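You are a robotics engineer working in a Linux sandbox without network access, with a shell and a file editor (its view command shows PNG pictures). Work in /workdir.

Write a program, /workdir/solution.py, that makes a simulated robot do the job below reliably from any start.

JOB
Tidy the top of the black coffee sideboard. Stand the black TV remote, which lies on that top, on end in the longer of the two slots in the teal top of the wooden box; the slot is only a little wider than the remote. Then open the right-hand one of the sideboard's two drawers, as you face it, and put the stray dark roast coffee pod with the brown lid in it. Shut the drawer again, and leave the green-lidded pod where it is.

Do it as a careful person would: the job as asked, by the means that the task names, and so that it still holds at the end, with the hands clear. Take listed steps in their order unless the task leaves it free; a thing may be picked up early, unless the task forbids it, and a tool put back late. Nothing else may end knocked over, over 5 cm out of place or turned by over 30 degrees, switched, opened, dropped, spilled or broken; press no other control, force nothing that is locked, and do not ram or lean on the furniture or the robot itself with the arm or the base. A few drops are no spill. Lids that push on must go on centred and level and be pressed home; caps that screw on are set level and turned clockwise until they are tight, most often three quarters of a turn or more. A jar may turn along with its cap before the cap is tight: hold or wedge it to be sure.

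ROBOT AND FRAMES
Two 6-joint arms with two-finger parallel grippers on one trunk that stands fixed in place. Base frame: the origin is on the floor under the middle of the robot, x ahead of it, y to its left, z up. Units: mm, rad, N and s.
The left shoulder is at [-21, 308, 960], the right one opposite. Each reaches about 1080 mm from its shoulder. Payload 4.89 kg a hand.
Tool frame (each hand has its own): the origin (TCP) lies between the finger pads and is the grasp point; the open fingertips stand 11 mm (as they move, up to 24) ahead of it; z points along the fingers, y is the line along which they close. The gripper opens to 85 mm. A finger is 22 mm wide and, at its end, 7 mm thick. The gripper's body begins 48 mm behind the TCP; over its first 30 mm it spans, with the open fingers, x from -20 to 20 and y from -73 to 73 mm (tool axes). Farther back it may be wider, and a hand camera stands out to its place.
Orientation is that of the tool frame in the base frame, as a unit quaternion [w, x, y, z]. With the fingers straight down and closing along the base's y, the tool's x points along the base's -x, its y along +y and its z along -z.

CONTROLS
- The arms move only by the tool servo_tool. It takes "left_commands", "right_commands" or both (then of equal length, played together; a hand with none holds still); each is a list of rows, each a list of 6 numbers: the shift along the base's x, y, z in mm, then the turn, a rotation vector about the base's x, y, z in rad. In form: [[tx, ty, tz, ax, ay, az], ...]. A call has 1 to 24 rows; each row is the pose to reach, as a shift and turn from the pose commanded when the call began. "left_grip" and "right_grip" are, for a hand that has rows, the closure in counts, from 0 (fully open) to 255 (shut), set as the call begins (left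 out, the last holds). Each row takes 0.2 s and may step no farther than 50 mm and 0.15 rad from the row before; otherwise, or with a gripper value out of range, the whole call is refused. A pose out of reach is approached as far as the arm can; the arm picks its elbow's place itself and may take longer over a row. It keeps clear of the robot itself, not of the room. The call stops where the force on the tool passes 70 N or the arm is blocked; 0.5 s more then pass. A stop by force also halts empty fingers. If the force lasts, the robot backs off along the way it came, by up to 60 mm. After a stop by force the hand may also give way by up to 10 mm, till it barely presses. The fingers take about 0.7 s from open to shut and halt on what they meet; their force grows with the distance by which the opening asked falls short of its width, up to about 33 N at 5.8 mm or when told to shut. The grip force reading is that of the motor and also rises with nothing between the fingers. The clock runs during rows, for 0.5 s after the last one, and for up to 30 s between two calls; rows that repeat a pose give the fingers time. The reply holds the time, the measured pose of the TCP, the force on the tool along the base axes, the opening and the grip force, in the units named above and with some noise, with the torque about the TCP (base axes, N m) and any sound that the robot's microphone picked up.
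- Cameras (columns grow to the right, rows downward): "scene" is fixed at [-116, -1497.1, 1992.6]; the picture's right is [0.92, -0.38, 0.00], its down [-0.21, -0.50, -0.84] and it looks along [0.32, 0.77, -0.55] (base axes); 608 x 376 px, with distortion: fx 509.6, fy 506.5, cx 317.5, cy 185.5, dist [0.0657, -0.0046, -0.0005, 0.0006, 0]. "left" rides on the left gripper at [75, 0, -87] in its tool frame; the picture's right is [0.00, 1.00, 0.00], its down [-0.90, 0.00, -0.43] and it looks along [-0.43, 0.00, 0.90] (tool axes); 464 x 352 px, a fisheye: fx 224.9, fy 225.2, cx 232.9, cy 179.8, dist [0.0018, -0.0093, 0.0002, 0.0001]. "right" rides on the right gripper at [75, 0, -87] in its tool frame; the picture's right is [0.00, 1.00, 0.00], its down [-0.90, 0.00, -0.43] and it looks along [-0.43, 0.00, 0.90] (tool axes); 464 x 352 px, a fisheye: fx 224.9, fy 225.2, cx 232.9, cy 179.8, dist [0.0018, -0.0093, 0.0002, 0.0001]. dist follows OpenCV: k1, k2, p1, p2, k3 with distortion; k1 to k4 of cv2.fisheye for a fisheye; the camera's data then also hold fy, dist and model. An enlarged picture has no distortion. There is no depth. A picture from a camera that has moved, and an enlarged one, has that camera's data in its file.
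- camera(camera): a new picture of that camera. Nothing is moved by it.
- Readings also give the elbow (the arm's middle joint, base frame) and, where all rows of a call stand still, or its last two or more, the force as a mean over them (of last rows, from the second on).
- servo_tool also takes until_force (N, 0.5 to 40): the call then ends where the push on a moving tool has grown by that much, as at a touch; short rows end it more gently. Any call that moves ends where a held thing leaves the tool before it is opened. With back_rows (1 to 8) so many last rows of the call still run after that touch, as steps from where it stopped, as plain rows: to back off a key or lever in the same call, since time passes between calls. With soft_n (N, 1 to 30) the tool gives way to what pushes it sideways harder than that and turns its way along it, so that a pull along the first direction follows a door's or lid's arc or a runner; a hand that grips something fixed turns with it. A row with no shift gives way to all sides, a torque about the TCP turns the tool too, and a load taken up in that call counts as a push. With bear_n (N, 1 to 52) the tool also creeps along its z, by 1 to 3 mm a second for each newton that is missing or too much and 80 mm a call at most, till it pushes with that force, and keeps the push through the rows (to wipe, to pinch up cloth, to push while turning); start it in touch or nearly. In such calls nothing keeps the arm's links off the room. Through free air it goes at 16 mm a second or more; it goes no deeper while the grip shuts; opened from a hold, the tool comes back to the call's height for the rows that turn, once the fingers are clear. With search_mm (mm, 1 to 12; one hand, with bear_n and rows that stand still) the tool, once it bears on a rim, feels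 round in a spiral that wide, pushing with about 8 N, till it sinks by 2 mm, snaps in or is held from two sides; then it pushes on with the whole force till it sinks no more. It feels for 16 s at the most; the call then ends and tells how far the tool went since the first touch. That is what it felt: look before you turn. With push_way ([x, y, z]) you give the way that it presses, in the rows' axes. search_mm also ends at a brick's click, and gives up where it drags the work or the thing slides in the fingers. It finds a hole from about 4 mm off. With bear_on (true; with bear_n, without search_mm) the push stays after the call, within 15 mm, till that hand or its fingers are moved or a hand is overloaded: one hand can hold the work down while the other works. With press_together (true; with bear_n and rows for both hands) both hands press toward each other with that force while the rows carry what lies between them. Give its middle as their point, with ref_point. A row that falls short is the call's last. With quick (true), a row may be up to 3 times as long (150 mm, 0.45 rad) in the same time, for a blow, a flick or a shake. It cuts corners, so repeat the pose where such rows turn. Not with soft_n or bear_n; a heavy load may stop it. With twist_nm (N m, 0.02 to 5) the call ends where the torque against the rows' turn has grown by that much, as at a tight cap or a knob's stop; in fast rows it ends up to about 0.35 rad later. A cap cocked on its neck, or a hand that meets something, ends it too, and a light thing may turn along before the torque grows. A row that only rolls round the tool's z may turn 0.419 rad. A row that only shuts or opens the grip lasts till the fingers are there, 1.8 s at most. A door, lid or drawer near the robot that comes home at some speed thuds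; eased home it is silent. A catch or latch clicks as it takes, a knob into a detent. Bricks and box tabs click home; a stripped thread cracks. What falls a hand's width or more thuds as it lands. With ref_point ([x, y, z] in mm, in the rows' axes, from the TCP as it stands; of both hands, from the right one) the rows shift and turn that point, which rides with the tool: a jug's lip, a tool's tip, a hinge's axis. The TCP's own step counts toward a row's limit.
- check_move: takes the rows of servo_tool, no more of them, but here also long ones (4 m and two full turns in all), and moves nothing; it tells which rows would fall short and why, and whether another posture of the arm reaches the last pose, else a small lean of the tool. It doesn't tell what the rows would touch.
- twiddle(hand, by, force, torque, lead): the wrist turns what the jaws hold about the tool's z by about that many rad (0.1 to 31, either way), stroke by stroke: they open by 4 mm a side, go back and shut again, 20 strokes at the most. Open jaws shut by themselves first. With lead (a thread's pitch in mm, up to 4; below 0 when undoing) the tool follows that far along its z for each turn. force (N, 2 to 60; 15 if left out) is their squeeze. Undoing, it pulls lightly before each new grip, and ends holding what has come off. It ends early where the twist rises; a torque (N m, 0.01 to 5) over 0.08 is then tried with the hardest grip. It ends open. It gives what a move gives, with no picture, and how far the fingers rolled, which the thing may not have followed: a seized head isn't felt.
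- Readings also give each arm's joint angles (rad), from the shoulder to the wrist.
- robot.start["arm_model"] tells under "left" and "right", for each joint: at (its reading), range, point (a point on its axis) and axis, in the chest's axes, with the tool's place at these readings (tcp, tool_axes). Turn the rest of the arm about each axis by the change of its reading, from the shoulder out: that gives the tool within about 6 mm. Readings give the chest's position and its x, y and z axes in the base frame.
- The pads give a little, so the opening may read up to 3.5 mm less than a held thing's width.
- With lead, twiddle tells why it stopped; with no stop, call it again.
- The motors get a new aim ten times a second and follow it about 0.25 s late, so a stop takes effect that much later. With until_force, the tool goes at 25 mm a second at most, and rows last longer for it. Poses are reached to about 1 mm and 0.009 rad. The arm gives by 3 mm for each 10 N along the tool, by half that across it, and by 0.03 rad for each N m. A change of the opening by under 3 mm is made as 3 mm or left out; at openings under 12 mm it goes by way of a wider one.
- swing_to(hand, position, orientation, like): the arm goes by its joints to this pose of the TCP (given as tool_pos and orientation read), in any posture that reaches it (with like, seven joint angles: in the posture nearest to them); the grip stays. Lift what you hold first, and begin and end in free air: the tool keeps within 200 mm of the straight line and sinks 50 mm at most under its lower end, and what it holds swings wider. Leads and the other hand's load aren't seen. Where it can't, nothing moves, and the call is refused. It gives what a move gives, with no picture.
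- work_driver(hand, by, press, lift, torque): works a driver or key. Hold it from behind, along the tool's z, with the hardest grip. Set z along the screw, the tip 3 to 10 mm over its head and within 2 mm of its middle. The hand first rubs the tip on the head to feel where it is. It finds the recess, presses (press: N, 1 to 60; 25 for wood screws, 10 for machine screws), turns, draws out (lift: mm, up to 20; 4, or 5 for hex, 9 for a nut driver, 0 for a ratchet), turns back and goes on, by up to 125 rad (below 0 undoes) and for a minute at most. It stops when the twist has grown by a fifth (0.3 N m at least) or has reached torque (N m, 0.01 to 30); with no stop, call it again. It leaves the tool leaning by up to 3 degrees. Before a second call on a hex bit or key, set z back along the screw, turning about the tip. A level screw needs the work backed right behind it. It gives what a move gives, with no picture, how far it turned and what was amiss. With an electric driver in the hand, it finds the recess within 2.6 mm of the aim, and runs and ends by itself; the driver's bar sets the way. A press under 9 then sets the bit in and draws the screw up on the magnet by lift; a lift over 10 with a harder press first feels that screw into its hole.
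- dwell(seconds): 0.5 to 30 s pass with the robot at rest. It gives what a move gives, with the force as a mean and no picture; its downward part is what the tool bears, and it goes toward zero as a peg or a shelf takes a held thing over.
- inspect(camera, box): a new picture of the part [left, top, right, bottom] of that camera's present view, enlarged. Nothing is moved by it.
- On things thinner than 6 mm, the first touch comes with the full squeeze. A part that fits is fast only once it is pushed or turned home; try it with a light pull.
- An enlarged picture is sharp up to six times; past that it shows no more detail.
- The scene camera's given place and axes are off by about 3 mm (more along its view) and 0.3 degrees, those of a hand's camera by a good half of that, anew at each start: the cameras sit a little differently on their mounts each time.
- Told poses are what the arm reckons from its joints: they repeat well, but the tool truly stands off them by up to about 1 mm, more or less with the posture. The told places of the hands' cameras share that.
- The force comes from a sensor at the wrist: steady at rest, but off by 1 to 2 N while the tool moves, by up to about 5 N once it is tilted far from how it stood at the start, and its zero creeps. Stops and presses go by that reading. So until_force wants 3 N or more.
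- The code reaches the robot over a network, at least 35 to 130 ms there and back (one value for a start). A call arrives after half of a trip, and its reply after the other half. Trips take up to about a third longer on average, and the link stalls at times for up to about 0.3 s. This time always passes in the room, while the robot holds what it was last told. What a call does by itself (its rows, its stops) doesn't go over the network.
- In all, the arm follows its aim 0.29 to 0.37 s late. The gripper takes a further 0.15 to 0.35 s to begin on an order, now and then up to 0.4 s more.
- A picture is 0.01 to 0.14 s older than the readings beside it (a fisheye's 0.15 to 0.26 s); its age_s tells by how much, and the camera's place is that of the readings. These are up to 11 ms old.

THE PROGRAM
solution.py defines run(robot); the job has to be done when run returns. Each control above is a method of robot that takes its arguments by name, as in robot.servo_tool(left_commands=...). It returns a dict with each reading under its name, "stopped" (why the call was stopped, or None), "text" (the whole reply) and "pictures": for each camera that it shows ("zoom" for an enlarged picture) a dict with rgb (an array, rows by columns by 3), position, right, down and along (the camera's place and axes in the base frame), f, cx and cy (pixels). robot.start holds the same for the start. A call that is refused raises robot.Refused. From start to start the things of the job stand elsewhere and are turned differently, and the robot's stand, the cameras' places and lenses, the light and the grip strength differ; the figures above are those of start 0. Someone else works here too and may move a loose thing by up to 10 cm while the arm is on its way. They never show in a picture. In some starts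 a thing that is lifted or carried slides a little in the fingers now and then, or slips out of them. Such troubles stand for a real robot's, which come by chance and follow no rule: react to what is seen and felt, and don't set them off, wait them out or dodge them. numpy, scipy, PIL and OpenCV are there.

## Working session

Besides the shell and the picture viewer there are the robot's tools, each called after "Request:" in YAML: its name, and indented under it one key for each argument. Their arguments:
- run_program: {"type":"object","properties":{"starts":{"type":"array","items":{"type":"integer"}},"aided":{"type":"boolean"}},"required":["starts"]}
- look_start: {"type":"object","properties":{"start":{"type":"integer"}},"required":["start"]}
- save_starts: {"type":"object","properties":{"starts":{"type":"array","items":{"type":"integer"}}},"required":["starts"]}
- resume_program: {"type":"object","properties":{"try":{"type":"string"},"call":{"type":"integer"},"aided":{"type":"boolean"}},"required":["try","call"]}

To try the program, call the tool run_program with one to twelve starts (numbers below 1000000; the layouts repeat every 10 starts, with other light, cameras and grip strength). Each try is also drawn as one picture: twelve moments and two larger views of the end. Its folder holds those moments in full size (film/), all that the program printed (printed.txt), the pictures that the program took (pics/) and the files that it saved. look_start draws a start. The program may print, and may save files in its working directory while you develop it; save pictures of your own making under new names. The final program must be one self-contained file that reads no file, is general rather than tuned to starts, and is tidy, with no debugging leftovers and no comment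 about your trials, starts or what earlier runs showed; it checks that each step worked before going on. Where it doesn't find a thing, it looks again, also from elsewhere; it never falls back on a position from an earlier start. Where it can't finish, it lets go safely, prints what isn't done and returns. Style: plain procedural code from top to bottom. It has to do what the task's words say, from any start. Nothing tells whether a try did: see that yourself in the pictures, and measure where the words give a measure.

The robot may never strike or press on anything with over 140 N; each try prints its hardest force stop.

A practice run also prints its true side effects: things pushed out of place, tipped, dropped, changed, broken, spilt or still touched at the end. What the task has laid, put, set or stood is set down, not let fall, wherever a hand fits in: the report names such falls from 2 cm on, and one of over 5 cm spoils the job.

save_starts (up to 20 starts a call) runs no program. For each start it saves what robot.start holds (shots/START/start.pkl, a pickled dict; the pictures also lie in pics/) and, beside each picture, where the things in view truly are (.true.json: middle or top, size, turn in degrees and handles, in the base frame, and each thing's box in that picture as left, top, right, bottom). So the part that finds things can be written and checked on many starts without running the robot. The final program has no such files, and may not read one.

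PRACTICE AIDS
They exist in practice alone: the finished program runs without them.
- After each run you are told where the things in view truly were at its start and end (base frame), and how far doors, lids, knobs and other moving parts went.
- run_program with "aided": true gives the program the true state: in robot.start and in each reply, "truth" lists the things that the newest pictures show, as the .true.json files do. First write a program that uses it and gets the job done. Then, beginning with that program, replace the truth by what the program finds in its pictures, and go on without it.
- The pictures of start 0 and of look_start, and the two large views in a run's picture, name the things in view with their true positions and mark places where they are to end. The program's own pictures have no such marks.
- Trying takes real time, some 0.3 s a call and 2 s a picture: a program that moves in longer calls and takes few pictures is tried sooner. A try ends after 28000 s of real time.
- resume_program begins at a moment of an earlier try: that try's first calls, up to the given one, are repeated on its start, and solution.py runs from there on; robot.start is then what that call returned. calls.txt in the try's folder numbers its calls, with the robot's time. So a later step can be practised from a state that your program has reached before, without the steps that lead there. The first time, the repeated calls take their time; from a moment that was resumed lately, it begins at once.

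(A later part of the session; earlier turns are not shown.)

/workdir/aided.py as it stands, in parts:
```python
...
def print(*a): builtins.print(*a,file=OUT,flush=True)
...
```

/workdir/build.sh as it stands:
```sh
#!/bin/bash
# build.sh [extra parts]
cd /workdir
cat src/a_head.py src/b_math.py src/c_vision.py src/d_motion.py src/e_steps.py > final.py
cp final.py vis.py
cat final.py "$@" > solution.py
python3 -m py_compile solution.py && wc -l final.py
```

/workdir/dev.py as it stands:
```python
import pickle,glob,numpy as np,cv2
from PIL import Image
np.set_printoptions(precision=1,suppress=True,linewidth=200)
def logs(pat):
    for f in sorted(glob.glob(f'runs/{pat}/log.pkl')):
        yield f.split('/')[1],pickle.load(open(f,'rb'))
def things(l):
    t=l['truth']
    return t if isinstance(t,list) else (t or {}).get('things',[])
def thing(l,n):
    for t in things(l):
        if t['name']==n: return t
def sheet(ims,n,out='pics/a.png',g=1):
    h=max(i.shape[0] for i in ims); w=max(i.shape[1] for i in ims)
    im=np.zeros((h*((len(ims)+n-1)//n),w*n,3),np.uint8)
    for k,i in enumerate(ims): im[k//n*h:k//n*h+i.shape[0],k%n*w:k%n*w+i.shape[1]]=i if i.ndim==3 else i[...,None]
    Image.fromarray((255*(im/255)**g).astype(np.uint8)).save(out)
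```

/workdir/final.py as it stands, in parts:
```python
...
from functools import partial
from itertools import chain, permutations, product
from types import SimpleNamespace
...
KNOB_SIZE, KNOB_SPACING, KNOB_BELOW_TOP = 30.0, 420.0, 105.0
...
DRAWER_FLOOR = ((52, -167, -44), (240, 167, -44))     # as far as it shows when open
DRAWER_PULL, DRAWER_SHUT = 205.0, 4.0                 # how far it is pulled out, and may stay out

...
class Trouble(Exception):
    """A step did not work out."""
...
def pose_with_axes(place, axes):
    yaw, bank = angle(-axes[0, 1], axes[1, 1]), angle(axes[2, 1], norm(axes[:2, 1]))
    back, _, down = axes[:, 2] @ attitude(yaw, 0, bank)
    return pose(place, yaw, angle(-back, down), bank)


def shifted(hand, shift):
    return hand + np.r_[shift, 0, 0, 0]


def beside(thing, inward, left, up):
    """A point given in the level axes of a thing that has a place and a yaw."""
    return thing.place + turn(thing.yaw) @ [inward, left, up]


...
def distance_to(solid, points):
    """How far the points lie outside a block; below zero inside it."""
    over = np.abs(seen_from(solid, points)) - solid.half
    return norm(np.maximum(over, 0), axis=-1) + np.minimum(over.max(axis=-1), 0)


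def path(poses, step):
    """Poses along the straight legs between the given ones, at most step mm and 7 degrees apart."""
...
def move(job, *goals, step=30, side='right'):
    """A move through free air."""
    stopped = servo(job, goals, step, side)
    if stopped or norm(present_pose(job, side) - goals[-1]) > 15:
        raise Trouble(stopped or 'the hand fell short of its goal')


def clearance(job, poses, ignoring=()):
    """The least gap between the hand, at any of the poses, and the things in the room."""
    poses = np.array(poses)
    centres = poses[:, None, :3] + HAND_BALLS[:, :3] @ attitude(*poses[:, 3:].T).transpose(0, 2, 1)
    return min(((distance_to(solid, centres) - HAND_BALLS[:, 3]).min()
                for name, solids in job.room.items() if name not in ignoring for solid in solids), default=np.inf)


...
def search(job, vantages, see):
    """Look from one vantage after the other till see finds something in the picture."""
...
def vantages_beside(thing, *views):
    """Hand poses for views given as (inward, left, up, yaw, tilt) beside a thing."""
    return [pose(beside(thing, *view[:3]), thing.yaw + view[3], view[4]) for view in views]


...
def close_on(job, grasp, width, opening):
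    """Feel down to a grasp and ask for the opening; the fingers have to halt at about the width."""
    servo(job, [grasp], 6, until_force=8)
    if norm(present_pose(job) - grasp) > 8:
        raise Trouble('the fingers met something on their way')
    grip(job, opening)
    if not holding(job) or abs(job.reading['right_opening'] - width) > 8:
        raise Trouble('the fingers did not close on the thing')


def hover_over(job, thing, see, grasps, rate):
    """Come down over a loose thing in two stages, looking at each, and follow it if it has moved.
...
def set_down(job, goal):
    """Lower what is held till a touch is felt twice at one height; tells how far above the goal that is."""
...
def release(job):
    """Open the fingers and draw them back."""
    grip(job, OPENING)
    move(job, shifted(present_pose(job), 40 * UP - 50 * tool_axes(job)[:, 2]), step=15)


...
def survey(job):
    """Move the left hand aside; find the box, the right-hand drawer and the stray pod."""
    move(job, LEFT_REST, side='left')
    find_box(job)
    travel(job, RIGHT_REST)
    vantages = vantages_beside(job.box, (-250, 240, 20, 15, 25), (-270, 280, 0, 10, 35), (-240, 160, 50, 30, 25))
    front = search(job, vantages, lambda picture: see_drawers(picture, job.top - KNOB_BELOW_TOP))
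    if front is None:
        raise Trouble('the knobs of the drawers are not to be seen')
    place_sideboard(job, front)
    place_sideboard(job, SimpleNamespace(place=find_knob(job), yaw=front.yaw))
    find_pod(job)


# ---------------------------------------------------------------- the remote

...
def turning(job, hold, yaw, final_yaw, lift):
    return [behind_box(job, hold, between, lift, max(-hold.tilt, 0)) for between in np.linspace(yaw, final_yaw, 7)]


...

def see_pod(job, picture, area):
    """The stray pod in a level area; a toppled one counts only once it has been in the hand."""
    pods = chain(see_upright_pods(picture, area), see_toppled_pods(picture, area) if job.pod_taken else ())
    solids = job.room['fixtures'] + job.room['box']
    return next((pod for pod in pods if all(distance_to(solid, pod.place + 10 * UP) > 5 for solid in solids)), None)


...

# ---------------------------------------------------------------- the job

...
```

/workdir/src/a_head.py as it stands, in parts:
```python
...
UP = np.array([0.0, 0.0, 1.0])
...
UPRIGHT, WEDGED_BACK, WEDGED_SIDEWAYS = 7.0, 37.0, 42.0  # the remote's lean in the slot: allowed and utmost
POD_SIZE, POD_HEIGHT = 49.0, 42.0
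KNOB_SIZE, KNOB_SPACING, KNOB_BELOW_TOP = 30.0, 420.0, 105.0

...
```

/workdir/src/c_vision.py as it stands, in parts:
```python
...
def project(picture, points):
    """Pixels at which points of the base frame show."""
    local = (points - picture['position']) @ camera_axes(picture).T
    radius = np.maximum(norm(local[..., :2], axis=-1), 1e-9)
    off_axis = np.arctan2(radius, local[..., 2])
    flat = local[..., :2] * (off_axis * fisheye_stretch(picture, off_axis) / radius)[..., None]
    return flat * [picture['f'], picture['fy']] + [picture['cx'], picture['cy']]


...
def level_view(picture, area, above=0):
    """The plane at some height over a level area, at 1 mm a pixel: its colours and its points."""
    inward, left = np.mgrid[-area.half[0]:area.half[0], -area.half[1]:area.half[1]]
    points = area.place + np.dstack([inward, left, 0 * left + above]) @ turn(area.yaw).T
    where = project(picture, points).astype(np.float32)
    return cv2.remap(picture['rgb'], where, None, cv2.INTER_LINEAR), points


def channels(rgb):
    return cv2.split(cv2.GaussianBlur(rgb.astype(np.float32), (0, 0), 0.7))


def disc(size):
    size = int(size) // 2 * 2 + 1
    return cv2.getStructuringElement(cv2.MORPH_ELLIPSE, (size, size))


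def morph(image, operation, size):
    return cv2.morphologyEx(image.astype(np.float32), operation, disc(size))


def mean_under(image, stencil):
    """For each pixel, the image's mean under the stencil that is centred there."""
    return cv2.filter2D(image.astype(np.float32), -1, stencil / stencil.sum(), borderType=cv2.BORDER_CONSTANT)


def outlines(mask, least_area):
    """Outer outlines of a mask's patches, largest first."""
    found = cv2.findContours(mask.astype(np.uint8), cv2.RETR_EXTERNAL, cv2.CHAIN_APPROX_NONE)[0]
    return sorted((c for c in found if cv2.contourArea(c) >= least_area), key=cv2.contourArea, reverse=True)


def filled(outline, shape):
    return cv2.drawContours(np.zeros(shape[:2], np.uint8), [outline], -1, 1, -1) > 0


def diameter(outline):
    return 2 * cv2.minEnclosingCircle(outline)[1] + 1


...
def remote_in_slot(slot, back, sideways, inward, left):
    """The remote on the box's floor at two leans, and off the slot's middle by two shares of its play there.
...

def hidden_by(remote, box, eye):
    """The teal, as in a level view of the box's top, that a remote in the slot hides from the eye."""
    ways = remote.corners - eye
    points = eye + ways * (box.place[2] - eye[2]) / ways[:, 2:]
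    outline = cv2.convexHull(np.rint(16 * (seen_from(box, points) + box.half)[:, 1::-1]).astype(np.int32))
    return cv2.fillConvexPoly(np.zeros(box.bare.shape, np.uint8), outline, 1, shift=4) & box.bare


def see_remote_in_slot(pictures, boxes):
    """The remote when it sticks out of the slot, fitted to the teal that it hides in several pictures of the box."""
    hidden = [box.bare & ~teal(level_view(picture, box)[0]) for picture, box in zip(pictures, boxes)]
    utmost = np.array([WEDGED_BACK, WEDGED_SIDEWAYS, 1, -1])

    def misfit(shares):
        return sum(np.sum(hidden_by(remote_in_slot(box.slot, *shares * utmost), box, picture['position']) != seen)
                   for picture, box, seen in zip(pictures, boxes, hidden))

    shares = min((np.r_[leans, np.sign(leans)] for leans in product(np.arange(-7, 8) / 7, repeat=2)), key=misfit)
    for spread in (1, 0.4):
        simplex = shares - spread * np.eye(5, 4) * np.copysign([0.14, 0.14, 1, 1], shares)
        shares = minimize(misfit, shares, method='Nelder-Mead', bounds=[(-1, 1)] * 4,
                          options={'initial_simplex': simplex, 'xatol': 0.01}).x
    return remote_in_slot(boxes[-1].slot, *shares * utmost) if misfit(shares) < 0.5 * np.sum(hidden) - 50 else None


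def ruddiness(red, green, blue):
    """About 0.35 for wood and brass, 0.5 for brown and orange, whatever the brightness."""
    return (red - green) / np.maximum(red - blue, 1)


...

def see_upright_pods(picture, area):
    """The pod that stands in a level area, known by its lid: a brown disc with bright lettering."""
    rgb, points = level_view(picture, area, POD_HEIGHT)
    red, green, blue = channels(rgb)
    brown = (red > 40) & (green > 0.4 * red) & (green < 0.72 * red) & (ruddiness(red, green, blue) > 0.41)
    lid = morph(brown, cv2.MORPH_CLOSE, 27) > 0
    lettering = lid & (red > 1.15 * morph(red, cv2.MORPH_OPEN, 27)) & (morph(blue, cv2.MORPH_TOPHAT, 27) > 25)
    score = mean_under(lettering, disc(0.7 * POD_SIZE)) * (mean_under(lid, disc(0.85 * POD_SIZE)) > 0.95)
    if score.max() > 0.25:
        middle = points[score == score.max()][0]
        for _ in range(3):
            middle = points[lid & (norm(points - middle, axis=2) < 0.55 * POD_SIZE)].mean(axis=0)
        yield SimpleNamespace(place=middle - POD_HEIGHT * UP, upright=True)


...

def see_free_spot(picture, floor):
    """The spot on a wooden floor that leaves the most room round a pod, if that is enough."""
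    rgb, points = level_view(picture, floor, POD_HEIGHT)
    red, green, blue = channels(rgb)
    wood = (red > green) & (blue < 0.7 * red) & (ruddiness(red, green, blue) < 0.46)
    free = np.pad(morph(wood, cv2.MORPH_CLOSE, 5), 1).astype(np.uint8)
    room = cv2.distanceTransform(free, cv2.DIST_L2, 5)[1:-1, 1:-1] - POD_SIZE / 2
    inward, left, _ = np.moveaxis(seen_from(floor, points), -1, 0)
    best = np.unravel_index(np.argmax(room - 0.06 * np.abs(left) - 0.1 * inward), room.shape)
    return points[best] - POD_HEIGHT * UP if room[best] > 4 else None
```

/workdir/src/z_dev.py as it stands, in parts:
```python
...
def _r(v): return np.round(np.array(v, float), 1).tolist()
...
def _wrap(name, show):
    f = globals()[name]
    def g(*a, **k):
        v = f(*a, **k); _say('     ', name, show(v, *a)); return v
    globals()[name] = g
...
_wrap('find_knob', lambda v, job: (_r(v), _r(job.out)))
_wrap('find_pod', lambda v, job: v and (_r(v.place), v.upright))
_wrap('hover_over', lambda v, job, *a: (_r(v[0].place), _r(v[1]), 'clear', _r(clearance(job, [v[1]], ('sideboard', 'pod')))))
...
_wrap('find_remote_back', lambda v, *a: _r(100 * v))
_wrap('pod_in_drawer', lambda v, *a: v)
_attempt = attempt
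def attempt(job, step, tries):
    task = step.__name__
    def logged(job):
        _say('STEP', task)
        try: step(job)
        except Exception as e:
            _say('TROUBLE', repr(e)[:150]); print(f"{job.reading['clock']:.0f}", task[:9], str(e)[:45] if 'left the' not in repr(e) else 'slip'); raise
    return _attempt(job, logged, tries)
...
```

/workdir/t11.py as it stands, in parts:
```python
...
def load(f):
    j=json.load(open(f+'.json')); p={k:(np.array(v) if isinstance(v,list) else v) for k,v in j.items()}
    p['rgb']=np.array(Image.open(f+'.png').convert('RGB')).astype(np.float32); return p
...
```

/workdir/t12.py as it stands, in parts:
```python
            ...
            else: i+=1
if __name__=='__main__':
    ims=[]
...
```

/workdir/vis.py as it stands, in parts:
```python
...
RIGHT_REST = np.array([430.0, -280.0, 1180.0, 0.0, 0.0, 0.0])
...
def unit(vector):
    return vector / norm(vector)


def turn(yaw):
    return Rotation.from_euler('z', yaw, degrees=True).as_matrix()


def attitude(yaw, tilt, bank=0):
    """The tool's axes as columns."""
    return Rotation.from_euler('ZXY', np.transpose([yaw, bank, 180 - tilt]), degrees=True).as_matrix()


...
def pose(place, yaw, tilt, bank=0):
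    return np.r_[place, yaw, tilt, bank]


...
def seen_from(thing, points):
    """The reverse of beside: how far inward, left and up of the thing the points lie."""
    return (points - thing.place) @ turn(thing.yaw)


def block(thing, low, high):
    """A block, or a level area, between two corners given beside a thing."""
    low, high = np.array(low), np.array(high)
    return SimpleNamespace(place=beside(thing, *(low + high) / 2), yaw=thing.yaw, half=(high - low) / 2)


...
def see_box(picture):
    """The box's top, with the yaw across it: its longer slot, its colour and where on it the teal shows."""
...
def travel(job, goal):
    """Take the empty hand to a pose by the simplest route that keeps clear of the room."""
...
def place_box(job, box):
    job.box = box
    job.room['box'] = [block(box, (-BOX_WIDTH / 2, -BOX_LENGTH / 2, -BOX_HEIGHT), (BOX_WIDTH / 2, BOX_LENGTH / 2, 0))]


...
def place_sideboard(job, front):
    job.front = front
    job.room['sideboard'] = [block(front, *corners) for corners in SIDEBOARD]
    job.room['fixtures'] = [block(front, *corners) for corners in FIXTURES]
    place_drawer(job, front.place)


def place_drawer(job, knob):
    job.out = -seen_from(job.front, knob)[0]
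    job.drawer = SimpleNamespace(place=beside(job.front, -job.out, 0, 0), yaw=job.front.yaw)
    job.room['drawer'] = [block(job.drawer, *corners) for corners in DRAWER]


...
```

View /workdir/pics/check1558b.png

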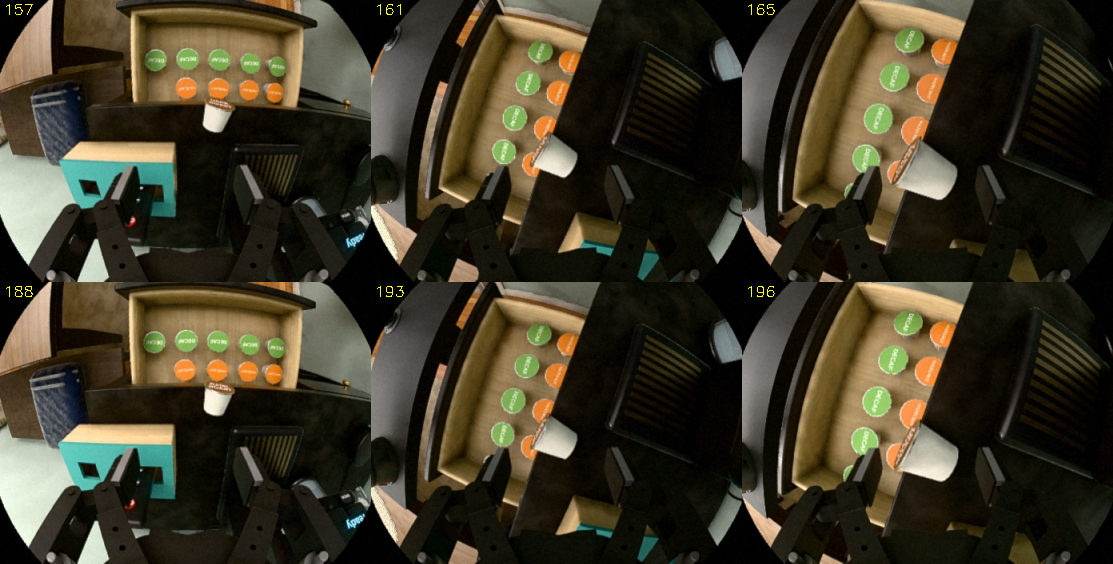

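```bash
cd /workdir && cat > src/y_pod.py <<'E'


# ================= practice only: go on from a moment with the drawer open and the pod out of the fingers
def _run(robot):
    job = SimpleNamespace(robot=robot, reading=robot.start, asked=70, gains=np.array(GAINS), room={}, out=0, pod_taken=True, remote_taken=True)
    box = SimpleNamespace(place=np.array([631., -311, 995.7]), yaw=0.)
    box.slot = SimpleNamespace(place=np.array([631., -262, 995.7]), yaw=0.)
    place_box(job, box); job.top = 918.7
    job.room['remote'] = [block(box.slot, (-15, -25, 0), (15, 25, 103))]
    place_sideboard(job, SimpleNamespace(place=np.array([488., -121, 813.7]), yaw=0.))
    place_drawer(job, np.array([287., -121, 813.7]))
    print(attempt(job, stow_pod, TRIES))
    print(attempt(job, shut_drawer, 3))
    travel(job, RIGHT_REST)
E
python3 - <<'E'
import cv2, glob, json, numpy as np, vis
fs=sorted(glob.glob('runs/023_start1558/pics/*_right.png'))
j=json.load(open(fs[2].replace('.png','.json')))
p={k:(np.array(v) if isinstance(v,list) else v) for k,v in j.items()}
p['rgb']=cv2.imread(fs[2])[...,::-1].astype(np.float32)
g=vis.see_box(p); print(g.place)
open('src/y_pod.py','a').write(f"GAINS = {(vis.TEAL_TINT*g.colour[1]/g.colour).round(3).tolist()}\nTRIES = 2\n")
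E
cat > src/y_tmp.py <<'E'
def pod_grasps(pod):
    return [pose(np.array([524., -144, pod.place[2] + 30]), 5, 0)]
E
./build.sh src/z_dev.py src/y_pod.py src/y_tmp.py
```

```text
[ 629.03387451 -311.10565186  995.67456761]
1095 final.py
```

Request:
resume_program:
  try: "023_start1558"
  call: 117
  aided: true

```text
start 1558: the program ran to its end; ended at 287 s after 81 calls; force stops 0; side effects: pod tipped; picture: runs/024_start1558/film.png
truly, at the start (base frame, mm): tv remote middle [845.0, -256.0, 928.0], turned 60.0 degrees; coffee pod drawer middle [645.0, -120.0, 802.0], slid to 0.0 (shut 0.0, open 288.0); dark roast coffee pod middle [579.0, -150.0, 941.0], turned 95.0 degrees; brew button middle [588.0, 15.0, 1114.0], slid to -0.0 (shut 0.0, open 2.0); cup size dial middle [575.0, -72.0, 1137.0], turned to 0.0 degrees (shut 0.0, open 100.0); brewer lid middle [683.0, -30.0, 1200.0], turned to -0.0 degrees (shut 0.0, open 80.0); shape sorter middle [630.0, -310.0, 958.0], turned 90.0 degrees; pod coffee brewer middle [710.0, 32.0, 1050.0], turned -90.0 degrees; frother button middle [570.0, 310.0, 941.0], slid to -0.0 (shut 0.0, open 2.0); brewer water tank middle [765.0, 115.0, 1042.0], turned -90.0 degrees; milk frother base middle [630.0, 310.0, 943.0], turned -90.0 degrees
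truly, at the end (base frame, mm): tv remote middle [629.0, -263.0, 1012.0], turned -89.0 degrees; coffee pod drawer middle [645.0, -120.0, 802.0], slid to 0.0 (shut 0.0, open 288.0); remote power button middle [619.0, -263.0, 1067.0], slid to -0.0 (shut 0.0, open 2.0); volume up button middle [619.0, -263.0, 1027.0], slid to -0.0 (shut 0.0, open 2.0); cup size dial middle [575.0, -72.0, 1137.0], turned to 0.0 degrees (shut 0.0, open 100.0); volume down button middle [619.0, -263.0, 997.0], slid to -0.0 (shut 0.0, open 2.0); brew button middle [588.0, 15.0, 1114.0], slid to -0.0 (shut 0.0, open 2.0); shape sorter middle [630.0, -310.0, 958.0], turned 90.0 degrees; frother button middle [570.0, 310.0, 941.0], slid to -0.0 (shut 0.0, open 2.0); brewer lid middle [683.0, -30.0, 1200.0], turned to -0.0 degrees (shut 0.0, open 80.0); milk frother base middle [630.0, 310.0, 943.0], turned -90.0 degrees; brewer water tank middle [765.0, 115.0, 1042.0], turned -90.0 degrees; decaf coffee pod middle [570.0, 470.0, 941.0], turned -90.0 degrees; pod coffee brewer middle [710.0, 32.0, 1050.0], turned -90.0 degrees
truly, parts that move: coffee pod drawer slides from 0 (shut) to 288 (open) mm: 0 at the start, 0 to 200.9 on the way, 0 at the end; brew button slides from 0 (shut) to 2 (open) mm: -0 at the start, -0 to -0 on the way, -0 at the end; cup size dial turns from 0 (shut) to 100 (open) degrees: 0 at the start, 0 to 0 on the way, 0 at the end; brewer lid turns from 0 (shut) to 80 (open) degrees: -0 at the start, -0 to -0 on the way, -0 at the end; frother button slides from 0 (shut) to 2 (open) mm: -0 at the start, -0 to -0 on the way, -0 at the end; remote power button slides from 0 (shut) to 2 (open) mm: -0 at the start, -0 to -0 on the way, -0 at the end; volume up button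 slides from 0 (shut) to 2 (open) mm: -0 at the start, -0 to -0 on the way, -0 at the end; volume down button slides from 0 (shut) to 2 (open) mm: -0 at the start, -0 to -0 on the way, -0 at the end
None
238 shut_draw the drawer still stands out
259 shut_draw the drawer still stands out
280 shut_draw the drawer still stands out
the drawer still stands out
```

```bash
cd /workdir; cut -c1-165 runs/024_start1558/out.txt | head -52; python3 - <<'E'
from dev import *
for n,L in logs('024_start1558'):
    for l in (L[4],L[7]): print(thing(l,'dark roast coffee pod'))
E
```

```text
      place_sideboard ([488.0, -121.0, 813.7], 0.0)
STEP stow_pod
168 look0 search<pod_in_drawer<g [427, -122, 1004, 0, 0, 0] R[629, -263, 1012]/-89/90 P[518, -144, 939]/79/80 D201
171 look1 search<pod_in_drawer<g [427, -211, 1024, 0, 0, 0] R[629, -263, 1012]/-89/90 P[518, -144, 939]/79/80 D201
174 look2 search<pod_in_drawer<g [427, -41, 1023, 0, 0, 0] R[629, -263, 1012]/-89/90 P[518, -144, 939]/79/80 D201
      pod_in_drawer False
177 look3 search<stow_pod<logged [427, -121, 1004, 0, 0, 0] R[629, -263, 1012]/-89/90 P[518, -144, 939]/79/80 D201
180 look4 search<find_pod<g [518, -191, 1124, 0, 0, 0] R[629, -263, 1012]/-89/90 P[518, -144, 939]/79/80 D201
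      find_pod ([521.7, -147.4, 918.7], False)
      grip (70.0, 69.9, 0.0)
183 look5 hover_over<g<stow_pod [524, -144, 1038, 5, 0, 0] R[629, -263, 1012]/-89/90 P[518, -144, 939]/79/80 D201
187 look6 hover_over<g<stow_pod [524, -144, 979, 5, 0, 0] R[629, -263, 1012]/-89/90 P[518, -144, 939]/79/80 D201
      hover_over ([527.7, -146.8, 918.7], [524.0, -144.0, 948.7, 5.0, 0.0, 0.0], 'clear', 6.3)
190   servo close_on {'until_force': 8} off [0.1, 0.1, 0.0, 0.2, -0.0, 0.0] F [-0.1, -0.5, 1.6] w 69.9  []
      grip (35.0, 42.4, 21.2)
200   servo set_down {'until_force': 6} off [0.1, -0.4, -0.6, 0.0, -0.1, -0.1] F [0.1, 0.1, 1.3] w 42.1  []
204   servo set_down {'until_force': 4} off [0.7, 0.1, 15.4, -0.0, -0.1, 0.0] F [0.0, -0.2, 1.3] w 42.1 stopped in row 17 (right hand): the forc []
206   servo set_down {'until_force': 4} off [0.6, 0.1, 15.4, -0.0, -0.1, 0.0] F [-0.1, -0.2, 1.6] w 42.1 stopped in row 4 (right hand): the force []
      set_down 0.4
      grip (70.0, 70.5, 0.0)
211 look7 search<pod_in_drawer<g [427, -121, 1004, 0, 0, 0] R[629, -263, 1012]/-89/90 P[363, -85, 790]/84/80 D201
      pod_in_drawer True
STEP shut_drawer
      grip (70.0, 70.5, 0.1)
216 look8 search<find_knob<g [257, -121, 911, 0, 35, 0] R[629, -263, 1012]/-89/90 P[363, -85, 790]/84/80 D201
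      find_knob ([283.8, -121.3, 813.7], 204.2)
220   servo close_on {'until_force': 8} off [-0.1, -0.1, 0.2, -0.0, 0.2, 0.4] F [-0.1, 0.3, 0.3] w 70.5  []
      grip (15, 29.6, 22.0)
227   servo slide_drawer {'soft_n': 6} off [-4.0, 1.1, 0.2, 0.3, -0.3, 0.0] F [-10.7, 4.4, 3.2] w 29.6  []
232   servo slide_drawer {'until_force': 15} off [-15.8, 0.8, 0.2, 0.1, -0.6, -0.1] F [-1.8, 4.8, 0.7] w 29.6 stopped in row 24 (right hand): the forc []
      grip (70.0, 70.5, 0.1)
238 look9 search<find_knob<g [457, -122, 911, 0, 35, 0] R[629, -263, 1012]/-89/90 P[564, -85, 790]/84/80 D-0
      find_knob ([483.0, -121.0, 813.7], 5.0)
TROUBLE Trouble('the drawer still stands out')
      grip (70.0, 70.5, 0.0)
STEP shut_drawer
      grip (70.0, 70.5, 0.1)
246 look10 search<find_knob<g [453, -121, 911, 0, 35, 0] R[629, -263, 1012]/-89/90 P[564, -85, 790]/84/80 D-0
      find_knob ([482.5, -121.3, 813.7], 5.5)
251   servo close_on {'until_force': 8} off [-0.3, -0.3, -0.3, 0.0, -0.4, -0.4] F [1.0, 0.4, 0.1] w 70.5  []
      grip (15, 29.6, 21.9)
254   servo slide_drawer {'until_force': 15} off [-20.8, 1.1, 0.1, 0.3, -0.4, -0.2] F [0.5, 1.5, 0.3] w 29.6 stopped in row 7 (right hand): the force []
      grip (70.0, 69.9, 0.0)
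259 look11 search<find_knob<g [452, -120, 910, 0, 35, 0] R[629, -263, 1012]/-89/90 P[564, -85, 790]/84/80 D0
      find_knob ([482.5, -121.0, 813.7], 5.5)
TROUBLE Trouble('the drawer still stands out')
      grip (70.0, 69.9, 0.1)
STEP shut_drawer
      grip (70.0, 69.9, 0.0)
267 look12 search<find_knob<g [452, -121, 911, 0, 35, 0] R[629, -263, 1012]/-89/90 P[564, -85, 790]/84/80 D0
      find_knob ([482.8, -121.3, 813.7], 5.2)
272   servo close_on {'until_force': 8} off [-0.2, -0.6, 0.1, 0.0, -0.1, 0.1] F [0.9, 0.1, 0.8] w 69.9  []
{'name': 'dark roast coffee pod', 'centre': [518.0, -144.0, 939.0], 'size': [49.0, 47.0, 42.0], 'yaw': 79.0, 'tilt': 80, 'foot_top_z': [913.0, 966.0]}
{'name': 'dark roast coffee pod', 'centre': [363.0, -85.0, 790.0], 'size': [49.0, 47.0, 42.0], 'yaw': 84.0, 'tilt': 80, 'foot_top_z': [764.0, 817.0]}
```

```bash
cd /workdir && python3 - <<'E'
p='src/c_vision.py'
s=open(p).read()

a=s.index('def hidden_by'); b=s.index('def see_remote_in_slot')
s=s[:a]+s[b:]
s=s.replace('''def channels(rgb):''','''def covered_by(corners, area, eye):
    """The pixels, in a level view of the area, that a solid with these corners hides from the eye."""
    ways = corners - eye
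    points = eye + ways * (area.place[2] - eye[2]) / ways[:, 2:]
    outline = cv2.convexHull(np.rint(16 * (seen_from(area, points) + area.half)[:, 1::-1]).astype(np.int32))
    return cv2.fillConvexPoly(np.zeros(np.ceil(2 * area.half[:2]).astype(int), np.uint8), outline, 1, shift=4) > 0


def channels(rgb):''')
s=s.replace('''        return sum(np.sum(hidden_by(remote_in_slot(box.slot, *shares * utmost), box, picture['position']) != seen)
                   for picture, box, seen in zip(pictures, boxes, hidden))
''','''        remotes = [remote_in_slot(box.slot, *shares * utmost) for box in boxes]
        return sum(np.sum((covered_by(remote.corners, box, picture['position']) & box.bare) != seen)
                   for remote, box, picture, seen in zip(remotes, boxes, pictures, hidden))
''')

a=s.index('def see_upright_pods'); b=s.index('def see_free_spot')
s=s[:a]+'''def brown(rgb):
    red, green, blue = channels(rgb)
    return (red > 40) & (green > 0.4 * red) & (green < 0.72 * red) & (ruddiness(red, green, blue) > 0.41)


def white(rgb):
    red, green, blue = channels(rgb)
    return (green > 80) & (blue > 0.68 * red) & (red > 0.85 * green)


def pod_at(place, yaw, upright):
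    """A pod that stands on the place, or lies on it with its lid toward the yaw; its third axis points to the lid."""
    axes = attitude(yaw, 180 if upright else 90 + POD_SLOPE)
    middle = place + (POD_HEIGHT / 2 if upright else POD_LYING_HEIGHT) * UP
    return SimpleNamespace(place=place, yaw=yaw, upright=upright, axes=axes, middle=middle,
                           lid=middle + POD_HEIGHT / 2 * axes[:, 2])


def see_upright_pods(picture, area):
    """The pod that stands in a level area, known by its lid: a brown disc with bright lettering."""
    rgb, points = level_view(picture, area, POD_HEIGHT)
    red, _, blue = channels(rgb)
    lid = morph(brown(rgb), cv2.MORPH_CLOSE, 27) > 0
    lettering = lid & (red > 1.15 * morph(red, cv2.MORPH_OPEN, 27)) & (morph(blue, cv2.MORPH_TOPHAT, 27) > 25)
    score = mean_under(lettering, disc(0.7 * POD_SIZE)) * (mean_under(lid, disc(0.85 * POD_SIZE)) > 0.95)
    if score.max() > 0.25:
        middle = points[score == score.max()][0]
        for _ in range(3):
            middle = points[lid & (norm(points - middle, axis=2) < 0.55 * POD_SIZE)].mean(axis=0)
        yield pod_at(middle - POD_HEIGHT * UP, area.yaw, True)


def fit_toppled_pod(picture, place):
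    """The pod on its side near the place whose cup and lid best match the white and the brown there."""
    eye = picture['position']
    area = SimpleNamespace(place=place + POD_LYING_HEIGHT * UP, yaw=0, half=np.array([50, 50, 0]))
    rgb = level_view(picture, area)[0]
    cup_seen, lid_seen = morph(white(rgb), cv2.MORPH_OPEN, 9) > 0, morph(brown(rgb), cv2.MORPH_CLOSE, 9) > 0
    circle = np.array([turn(yaw)[:, 0] for yaw in range(0, 360, 20)])

    def misfit(guess):
        pod = pod_at(place + np.r_[guess[:2], 0], guess[2], False)
        rim, shoulder, foot = (pod.lid + (circle * size / 2 - below * UP) @ pod.axes.T
                               for size, below in ((POD_SIZE - 1, 0), (POD_SIZE - 3, 2), (POD_FOOT, POD_HEIGHT)))
        cup, lid = covered_by(np.vstack([shoulder, foot]), area, eye), covered_by(rim, area, eye)
        if (eye - pod.lid) @ pod.axes[:, 2] < 0:
            lid &= ~cup
        return np.sum((cup & ~lid) != cup_seen) + np.sum(lid & ~lid_seen) - np.sum(lid & lid_seen)

    fits = [minimize(misfit, [0, 0, yaw], method='Nelder-Mead',
                     options={'initial_simplex': [0, 0, yaw] + np.eye(4, 3) * [5, 5, 20], 'xatol': 0.5})
            for yaw in range(0, 360, 45)]
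    *shift, yaw = min(fits, key=lambda fit: fit.fun).x
    return pod_at(place + [*shift, 0], yaw, False)


def see_toppled_pods(picture, area):
    """Pods in a level area whose white cup shows although it is seen from steeply above."""
    rgb, points = level_view(picture, area, POD_LYING_HEIGHT)
    for outline in outlines(morph(white(rgb), cv2.MORPH_OPEN, 21), 800):
        middle = points[filled(outline, rgb.shape)].mean(axis=0)
        if diameter(outline) < 1.5 * POD_SIZE and unit(picture['position'] - middle)[2] > 0.8:
            yield fit_toppled_pod(picture, middle - POD_LYING_HEIGHT * UP)


'''+s[b:]
open(p,'w').write(s)
p='src/a_head.py'
s=open(p).read()
s=s.replace("POD_SIZE, POD_HEIGHT = 49.0, 42.0\n","POD_SIZE, POD_FOOT, POD_HEIGHT = 49.0, 36.0, 42.0\nPOD_SLOPE, POD_LYING_HEIGHT = 10.0, 20.0  # of its axis and its middle, when it lies on its side\n")
open(p,'w').write(s)
E
./build.sh src/z_dev.py; cat > t17.py <<'E'
import cv2, glob, json, numpy as np, vis, time
from dev import *
from types import SimpleNamespace as S
def overlay(p,pod):
    im=np.ascontiguousarray(np.clip(p['rgb'],0,255).astype(np.uint8)); k=3
    c=vis.project(p,pod.middle); r=int(48*p['f']/np.linalg.norm(pod.middle-p['position']))
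    M=np.array([[80/r,0,80-c[0]*80/r],[0,80/r,80-c[1]*80/r]]); im=cv2.warpAffine(im,M,(160,160))
    circle=np.array([vis.turn(y)[:,0] for y in range(0,360,20)])
    for size,below,col in ((48,0,(255,0,0)),(36,42,(0,255,255))):
        q=vis.project(p,pod.lid+(circle*size/2-below*vis.UP)@pod.axes.T)@M[:,:2].T+M[:,2]
        cv2.polylines(im,[q.round().astype(np.int32)],True,col,1)
    return im
if __name__=='__main__':
    front=S(place=np.array([488,-121,813.7]),yaw=0.)
    top=vis.block(front,(5,-270,105),(444,330,105)); floor=vis.block(S(place=np.array([287,-121,813.7]),yaw=0),(37,-182,-44),(255,182,-44))
    def load(f):
        j=json.load(open(f.replace('.png','.json')))
        p={k:(np.array(v) if isinstance(v,list) else v) for k,v in j.items()}
        p['rgb']=cv2.imread(f)[...,::-1].astype(np.float32); return p
    fs=sorted(glob.glob('runs/023_start1558/pics/*_right.png'))
    g=vis.see_box(load(fs[2])); gains=vis.TEAL_TINT*g.colour[1]/g.colour
    pics=[load(f) for f in fs[34:37]+fs[41:44]+fs[48:62]]+[dict(l['pic']) for n,L in logs('024*') for l in L[4:8]]
    ims=[]
    for p in pics:
        p['rgb']=np.clip(p['rgb']*gains,0,255).astype(np.float32)
        for area in (top,floor):
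            t=time.time()
            for pod in vis.see_toppled_pods(p,area):
                print(np.round(p['position']),np.round(pod.middle,1),round(pod.yaw%360),round(time.time()-t,2)); ims.append(overlay(p,pod))
    sheet(ims[:14],7,'pics/podfit.png')
E
python3 t17.py
```

```text
1136 final.py
[ 438. -192. 1212.] [ 515.1 -144.9  938.7] 169 0.15
[ 507. -110. 1150.] [ 515.8 -143.6  938.7] 170 0.14
[ 507. -107. 1090.] [ 516.5 -143.4  938.7] 166 0.14
[ 439. -191. 1211.] [ 518.5 -142.2  938.7] 170 0.13
[ 512. -107. 1149.] [ 518.7 -141.   938.7] 170 0.13
[ 508. -104. 1090.] [ 519.1 -141.5  938.7] 169 0.14
[ 438. -192. 1210.] [ 523.1 -144.6  938.7] 202 0.14
[ 443. -142. 1115.] [ 524.2 -144.3  938.7] 200 0.14
[ 438. -192. 1211.] [ 523.  -144.5  938.7] 201 0.15
[ 444. -142. 1115.] [ 524.6 -143.9  938.7] 200 0.14
[ 443. -192. 1211.] [ 515.7 -144.9  938.7] 166 0.16
[ 449. -151. 1126.] [ 516.  -144.3  938.7] 169 0.15
[ 449. -151. 1066.] [ 516.2 -144.3  938.7] 170 0.16
[ 352. -121. 1091.] [364.1 -87.3 789.7] 75 0.11
```

View /workdir/pics/podfit.png

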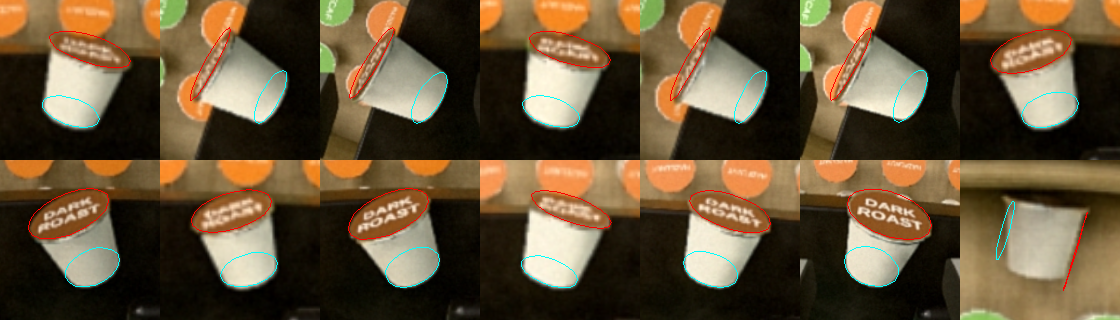

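```bash
cd /workdir && python3 - <<'E'
p='src/e_steps.py'
s=open(p).read()
a=s.index('def see_pod(job'); b=s.index('# ---------------------------------------------------------------- the job')
s=s[:a]+'''def see_pod(job, areas, picture):
    """The stray pod in one of the level areas; a toppled one counts only once it has been in the hand."""
    solids = job.room['fixtures'] + job.room['box']
    for see, area in product([see_upright_pods] + [see_toppled_pods] * job.pod_taken, areas):
        for pod in see(picture, area):
            if all(distance_to(solid, pod.middle) > 5 for solid in solids):
                pod.area, pod.on_top = area, area.place[2] > job.top - 20
                return pod
    return None


def find_pod_on_top(job):
    vantages = vantages_beside(job.front, (30, -70, 310, 0, 0), (0, -160, 340, 0, 10), (-40, 60, 320, 0, 10),
                               (200, -100, 360, 0, 0), (330, -140, 340, 0, 0))
    top = block(job.front, (-10, -270, KNOB_BELOW_TOP), (444, 330, KNOB_BELOW_TOP))
    pod = search(job, vantages, partial(see_pod, job, [top]))
    job.room['pod'] = [] if pod is None else [block(pod, (-22, -22, 0), (22, 22, POD_HEIGHT))]
    return pod


def drawer_vantages(job):
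    return vantages_beside(job.drawer, (140, 0, 190, 0, 0), (140, -90, 210, 0, 0), (140, 80, 210, 0, 0))


def find_pod_in_drawer(job):
    areas = [block(job.drawer, *corners) for corners in DRAWER_LEVELS]
    return search(job, drawer_vantages(job), partial(see_pod, job, areas))


def can_be_stood_up(pod, grasp):
    """Whether the grasp is across the rim of a pod that lies on the top, with the lid away from the camera."""
    return pod.on_top and turn(grasp[3])[:, 0] @ turn(pod.yaw)[:, 0] > 0.94


def pod_grasps(pod):
    grasps = []
    for yaw, tilt in product(range(-165, 166, 15), (0, -10, 10, -20, 20)):
        if pod.upright:
            grasps.append(pose(pod.lid + 3 * UP, yaw, tilt))
        else:
            grasp = pose(pod.middle + 10 * UP, yaw, tilt)
            grasps.append(pose(pod.lid + 6 * UP, yaw, tilt) if can_be_stood_up(pod, grasp) else grasp)
    return grasps


def pod_leaving(job, pod, grasp):
    """The hand's poses as it lifts the pod and takes it out in front of the top."""
    lifted = shifted(grasp, max(job.top + 12 - pod.place[2], 12) * UP)
    return [lifted, shifted(lifted, turn(job.front.yaw) @ [min(-55 - seen_from(job.front, grasp[:3])[0], 0), 0, 0])]


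def stowing(job, spot, pod, grasp):
    """The hand's poses from the grasp on an upright pod till it stands on the spot in the drawer."""
    placings = [pose(spot + grasp[:3] - pod.place, job.front.yaw + yaw, grasp[4]) for yaw in (0, 165)]
    placing = max(placings, key=lambda hand: min(clearance(job, path([shifted(hand, 90 * UP), hand], 30), ('pod',)), 12)
                  - 0.02 * abs(hand[3] - grasp[3]))
    if pod.on_top:
        return [*pod_leaving(job, pod, grasp), shifted(placing, 110 * UP), placing]
    return [shifted(grasp, 60 * UP), shifted(placing, max(grasp[2] + 60 - placing[2], 60) * UP), placing]


def righting(job, pod, grasp):
    """The hand's poses from the grasp on a toppled pod till it is on the front of the top.

    It stands there if the grasp allows; otherwise it lies with its lid inward, ready for such a grasp.
    """
    goal = pod_at(beside(job.front, 58, -37, KNOB_BELOW_TOP), job.front.yaw, can_be_stood_up(pod, grasp))
    turned = goal.axes @ pod.axes.T
    placing = pose_with_axes(goal.middle + turned @ (grasp[:3] - pod.middle), turned @ attitude(*grasp[3:]))
    placing[3] = np.clip(placing[3], job.front.yaw - 100, job.front.yaw + 100)
    leaving = pod_leaving(job, pod, grasp)
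    return [*leaving, pose(leaving[-1][:3], *placing[3:4], *grasp[4:]), shifted(placing, 22 * UP), placing]


def rate_pod_grasp(job, plan, pod, grasp):
    """Room for the hand counts first; then a grasp that stands the pod up, an upright hand and little turning."""
    route = plan(pod, grasp)
    taking = clearance(job, path([shifted(grasp, 90 * UP), grasp, *route[:2]], 30), ignoring=('sideboard', 'pod'))
    placing = clearance(job, path(route[1:], 30), ignoring=('sideboard', 'pod'))
    square = 0 if pod.upright else np.cos(np.radians(4 * (grasp[3] - pod.yaw))) + 4 * can_be_stood_up(pod, grasp)
    return (min(taking, placing + 8, 20) + 3 * square - 0.2 * abs(grasp[4])
            - 0.01 * abs(grasp[3]) - 0.02 * abs(route[-1][3] - grasp[3]))


def carry_pod(job, pod, plan):
    """Pick the pod up, carry it along the planned poses and feel it down; it is put back if it won't go down."""
    pod, grasp = hover_over(job, pod, partial(see_pod, job, [pod.area]), pod_grasps, partial(rate_pod_grasp, job, plan))
    *route, placing = plan(pod, grasp)
    job.pod_taken, job.room['pod'] = True, []
    close_on(job, grasp, POD_SIZE, POD_SIZE - 7 if pod.upright else POD_FOOT)
    for inward in (0, 8, -8, 16):
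        shift = inward * turn(job.front.yaw)[:, 0]
        move(job, *(route[:-1] if inward == 0 else []), shifted(route[-1], shift), step=20)
        if set_down(job, shifted(placing, shift)) < 18:
            release(job)
            return
        move(job, shifted(route[-1], shift), step=10)
    move(job, *route[::-1], step=20)
    set_down(job, grasp)
    release(job)
    raise Trouble('the pod would not go down')


def find_pod(job):
    pod = (job.pod_taken and find_pod_in_drawer(job)) or find_pod_on_top(job)
    if pod is None:
        raise Trouble('the pod is not to be seen')
    return pod


def stow_pod(job):
    """Set the pod down on the drawer's floor, wherever it is now; one that has toppled is stood up first."""
    pod = find_pod(job)
    for _ in range(3):
        if not pod.upright:
            carry_pod(job, pod, partial(righting, job))
            pod = find_pod_on_top(job) or find_pod(job)
    spot = search(job, drawer_vantages(job), partial(see_free_spot, floor=block(job.drawer, *DRAWER_FLOOR)))
    if spot is None or not pod.upright:
        raise Trouble('the drawer has no room for the pod' if spot is None else 'the pod would not stand')
    carry_pod(job, pod, partial(stowing, job, spot))
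    pod = find_pod_in_drawer(job)
    if pod is None or not pod.upright:
        raise Trouble('the pod does not stand in the drawer')


'''+s[b:]
s=s.replace("    find_pod(job)\n\n\n# ---------------------------------------------------------------- the remote","    find_pod_on_top(job)\n\n\n# ---------------------------------------------------------------- the remote")
open(p,'w').write(s)
p='src/a_head.py'
s=open(p).read()
s=s.replace("DRAWER_PULL, DRAWER_SHUT","DRAWER_LEVELS = [((37, -182, -44), (135, 182, -44)),  # where a pod can rest: the bare floor,\n                 ((110, -182, -2), (255, 182, -2))]   # and the lids of the rows\nDRAWER_PULL, DRAWER_SHUT",1)
s=s.replace("from itertools import chain, permutations, product","from itertools import permutations, product")
open(p,'w').write(s)
p='src/d_motion.py'
s=open(p).read()
s=s.replace("abs(job.reading['right_opening'] - width) > 8","abs(job.reading['right_opening'] - width) > 11")
open(p,'w').write(s)
p='src/z_dev.py'
s=open(p).read()
s=s.replace("_wrap('find_pod', lambda v, job: v and (_r(v.place), v.upright))","for _n in ('find_pod_on_top', 'find_pod_in_drawer'): _wrap(_n, lambda v, job: v and (_r(v.middle), v.upright, _r(v.yaw)))")
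s=s.replace("_wrap('pod_in_drawer', lambda v, *a: v)\n","")
open(p,'w').write(s)
E
sed -i 's/np.array(\[488., -121, 813.7\])/np.array([483.5, -121, 813.7])/; s/\[287., -121/[283., -121/; s/^TRIES = 2/TRIES = 4/' src/y_pod.py; ./build.sh src/z_dev.py src/y_pod.py;  awk 'length>120{print FILENAME": "FNR}' final.py
```

```text
1173 final.py
```

Request:
resume_program:
  try: "023_start1558"
  call: 117
  aided: true

```text
start 1558: the program ran to its end; ended at 313 s after 109 calls; force stops 0; side effects: pod tipped; picture: runs/025_start1558/film.png
truly, at the start (base frame, mm): tv remote middle [845.0, -256.0, 928.0], turned 60.0 degrees; coffee pod drawer middle [645.0, -120.0, 802.0], slid to 0.0 (shut 0.0, open 288.0); dark roast coffee pod middle [579.0, -150.0, 941.0], turned 95.0 degrees; brew button middle [588.0, 15.0, 1114.0], slid to -0.0 (shut 0.0, open 2.0); cup size dial middle [575.0, -72.0, 1137.0], turned to 0.0 degrees (shut 0.0, open 100.0); brewer lid middle [683.0, -30.0, 1200.0], turned to -0.0 degrees (shut 0.0, open 80.0); shape sorter middle [630.0, -310.0, 958.0], turned 90.0 degrees; pod coffee brewer middle [710.0, 32.0, 1050.0], turned -90.0 degrees; frother button middle [570.0, 310.0, 941.0], slid to -0.0 (shut 0.0, open 2.0); brewer water tank middle [765.0, 115.0, 1042.0], turned -90.0 degrees; milk frother base middle [630.0, 310.0, 943.0], turned -90.0 degrees
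truly, at the end (base frame, mm): tv remote middle [629.0, -263.0, 1012.0], turned -89.0 degrees; coffee pod drawer middle [645.0, -120.0, 802.0], slid to 0.0 (shut 0.0, open 288.0); dark roast coffee pod middle [521.0, -190.0, 939.0], turned -16.0 degrees; remote power button middle [619.0, -263.0, 1067.0], slid to -0.0 (shut 0.0, open 2.0); volume up button middle [619.0, -263.0, 1027.0], slid to -0.0 (shut 0.0, open 2.0); cup size dial middle [575.0, -72.0, 1137.0], turned to 0.0 degrees (shut 0.0, open 100.0); brew button middle [588.0, 15.0, 1114.0], slid to -0.0 (shut 0.0, open 2.0); volume down button middle [619.0, -263.0, 997.0], slid to -0.0 (shut 0.0, open 2.0); shape sorter middle [630.0, -310.0, 958.0], turned 90.0 degrees; frother button middle [570.0, 310.0, 941.0], slid to -0.0 (shut 0.0, open 2.0); brewer lid middle [683.0, -30.0, 1200.0], turned to -0.0 degrees (shut 0.0, open 80.0); milk frother base middle [630.0, 310.0, 943.0], turned -90.0 degrees; brewer water tank middle [765.0, 115.0, 1042.0], turned -90.0 degrees; decaf coffee pod middle [570.0, 470.0, 941.0], turned -90.0 degrees; pod coffee brewer middle [710.0, 32.0, 1050.0], turned -90.0 degrees; decaf coffee pod middle [631.0, -259.0, 792.0], turned -96.0 degrees
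truly, parts that move: coffee pod drawer slides from 0 (shut) to 288 (open) mm: 0 at the start, 0 to 200.9 on the way, 0 at the end; brew button slides from 0 (shut) to 2 (open) mm: -0 at the start, -0 to -0 on the way, -0 at the end; cup size dial turns from 0 (shut) to 100 (open) degrees: 0 at the start, 0 to 0 on the way, 0 at the end; brewer lid turns from 0 (shut) to 80 (open) degrees: -0 at the start, -0 to -0 on the way, -0 at the end; frother button slides from 0 (shut) to 2 (open) mm: -0 at the start, -0 to -0 on the way, -0 at the end; volume down button slides from 0 (shut) to 2 (open) mm: -0 at the start, -0 to -0 on the way, -0 at the end; volume up button slides from 0 (shut) to 2 (open) mm: -0 at the start, -0 to -0 on the way, -0 at the end; remote power button slides from 0 (shut) to 2 (open) mm: -0 at the start, -0 to -0 on the way, -0 at the end
205 stow_pod stopped in row 17 (right hand): the arm was b
231 stow_pod the thing is no longer where it was seen
253 stow_pod the thing is no longer where it was seen
276 stow_pod the thing is no longer where it was seen
the thing is no longer where it was seen
None
```

```bash
cd /workdir && sed -E 's/R\[[^]]*\][^ ]* //' runs/025_start1558/out.txt | cut -c1-190 | sed -n 6,36p; python3 - <<'E'
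from dev import *
import cv2
for n,L in logs('025_start1558'):
    print([l['reading']['right_joint angles'] for l in L[4:6]], L[5]['reading']['right_elbow'])
    sheet([cv2.resize(l['pic']['rgb'],None,fx=.7,fy=.7,interpolation=cv2.INTER_AREA) for l in (L[5],L[9],L[10])],3,'pics/c025.png')
E
ls runs/025_start1558/film
```

```text
      find_pod_in_drawer None
177 look3 search<find_pod_on_top<g [514, -191, 1124, 0, 0, 0] P[518, -144, 939]/79/80 D201
      find_pod_on_top ([515.3, -144.7, 938.7], False, 167.2)
      grip (70.0, 69.9, 0.2)
188 look4 hover_over<g<carry_pod [496, -140, 1038, 165, 0, 0] P[518, -144, 939]/79/80 D201
191 look5 hover_over<g<carry_pod [495, -141, 978, 165, 0, 0] P[518, -144, 939]/79/80 D201
      hover_over ([514.9, -144.2, 918.7], [494.8, -139.2, 948.3, 165.0, 0.0, 0.0], 'clear', 23.2)
193   servo close_on {'until_force': 8} off [0.2, 0.6, 0.5, -0.1, 0.1, 0.1] F [0.1, -0.6, 1.6] w 69.9  []
      grip (36.0, 48.4, 21.7)
205   servo move {} off [-6.3, 0.2, 19.7, 0.1, -4.0, 0.6] F [2.5, 1.2, 1.4] w 48.1 stopped in row 17 (right hand): the arm  []
TROUBLE Trouble('stopped in row 17 (right hand): the arm was blocked (forearm on something outside); the commanded pose is now the measured one')
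208   servo let_go_safely {'until_force': 5} off [-0.4, 0.1, 208.0, 0.0, 0.0, 0.0] F [2.7, 1.2, 2.1] w 48.1 stopped in row 5 (right hand): the arm w []
      grip (70.0, 70.5, 0.0)
STEP stow_pod
215 look6 search<find_pod_in_drawer<g [423, -121, 1004, 0, 0, 0] P[521, -190, 939]/-16/80 D200
218 look7 search<find_pod_in_drawer<g [423, -211, 1023, 0, 0, 0] P[521, -190, 939]/-16/80 D200
221 look8 search<find_pod_in_drawer<g [423, -41, 1024, 0, 0, 0] P[521, -190, 939]/-16/80 D200
      find_pod_in_drawer None
224 look9 search<find_pod_on_top<g [514, -191, 1124, 0, 0, 0] P[521, -190, 939]/-16/80 D200
      find_pod_on_top ([519.1, -192.2, 938.7], False, 262.3)
      grip (70.0, 70.5, 0.1)
228 look10 hover_over<g<carry_pod [518, -192, 1039, 0, 10, 0] P[521, -190, 939]/-16/80 D200
231 look11 hover_over<g<carry_pod [519, -192, 978, 0, 10, 0] P[521, -190, 939]/-16/80 D200
TROUBLE Trouble('the thing is no longer where it was seen')
      grip (70.0, 70.5, 0.1)
STEP stow_pod
238 look12 search<find_pod_in_drawer<g [423, -121, 1004, 0, 0, 0] P[521, -190, 939]/-16/80 D200
240 look13 search<find_pod_in_drawer<g [423, -210, 1024, 0, 0, 0] P[521, -190, 939]/-16/80 D200
244 look14 search<find_pod_in_drawer<g [422, -41, 1024, 0, 0, 0] P[521, -190, 939]/-16/80 D200
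      find_pod_in_drawer None
247 look15 search<find_pod_on_top<g [513, -192, 1123, 0, 0, 0] P[521, -190, 939]/-16/80 D200
[[0.309, 0.052, 0.0, 1.785, 1.836, 1.571, -2.569], [0.309, 0.101, 0.0, 1.897, 1.997, 1.571, -2.569]] [99.0, -400.0, 1383.0]
00_163s.png
01_173s.png
02_184s.png
03_194s.png
04_205s.png
05_217s.png
06_242s.png
07_256s.png
08_270s.png
09_284s.png
10_302s.png
11_313s.png
```

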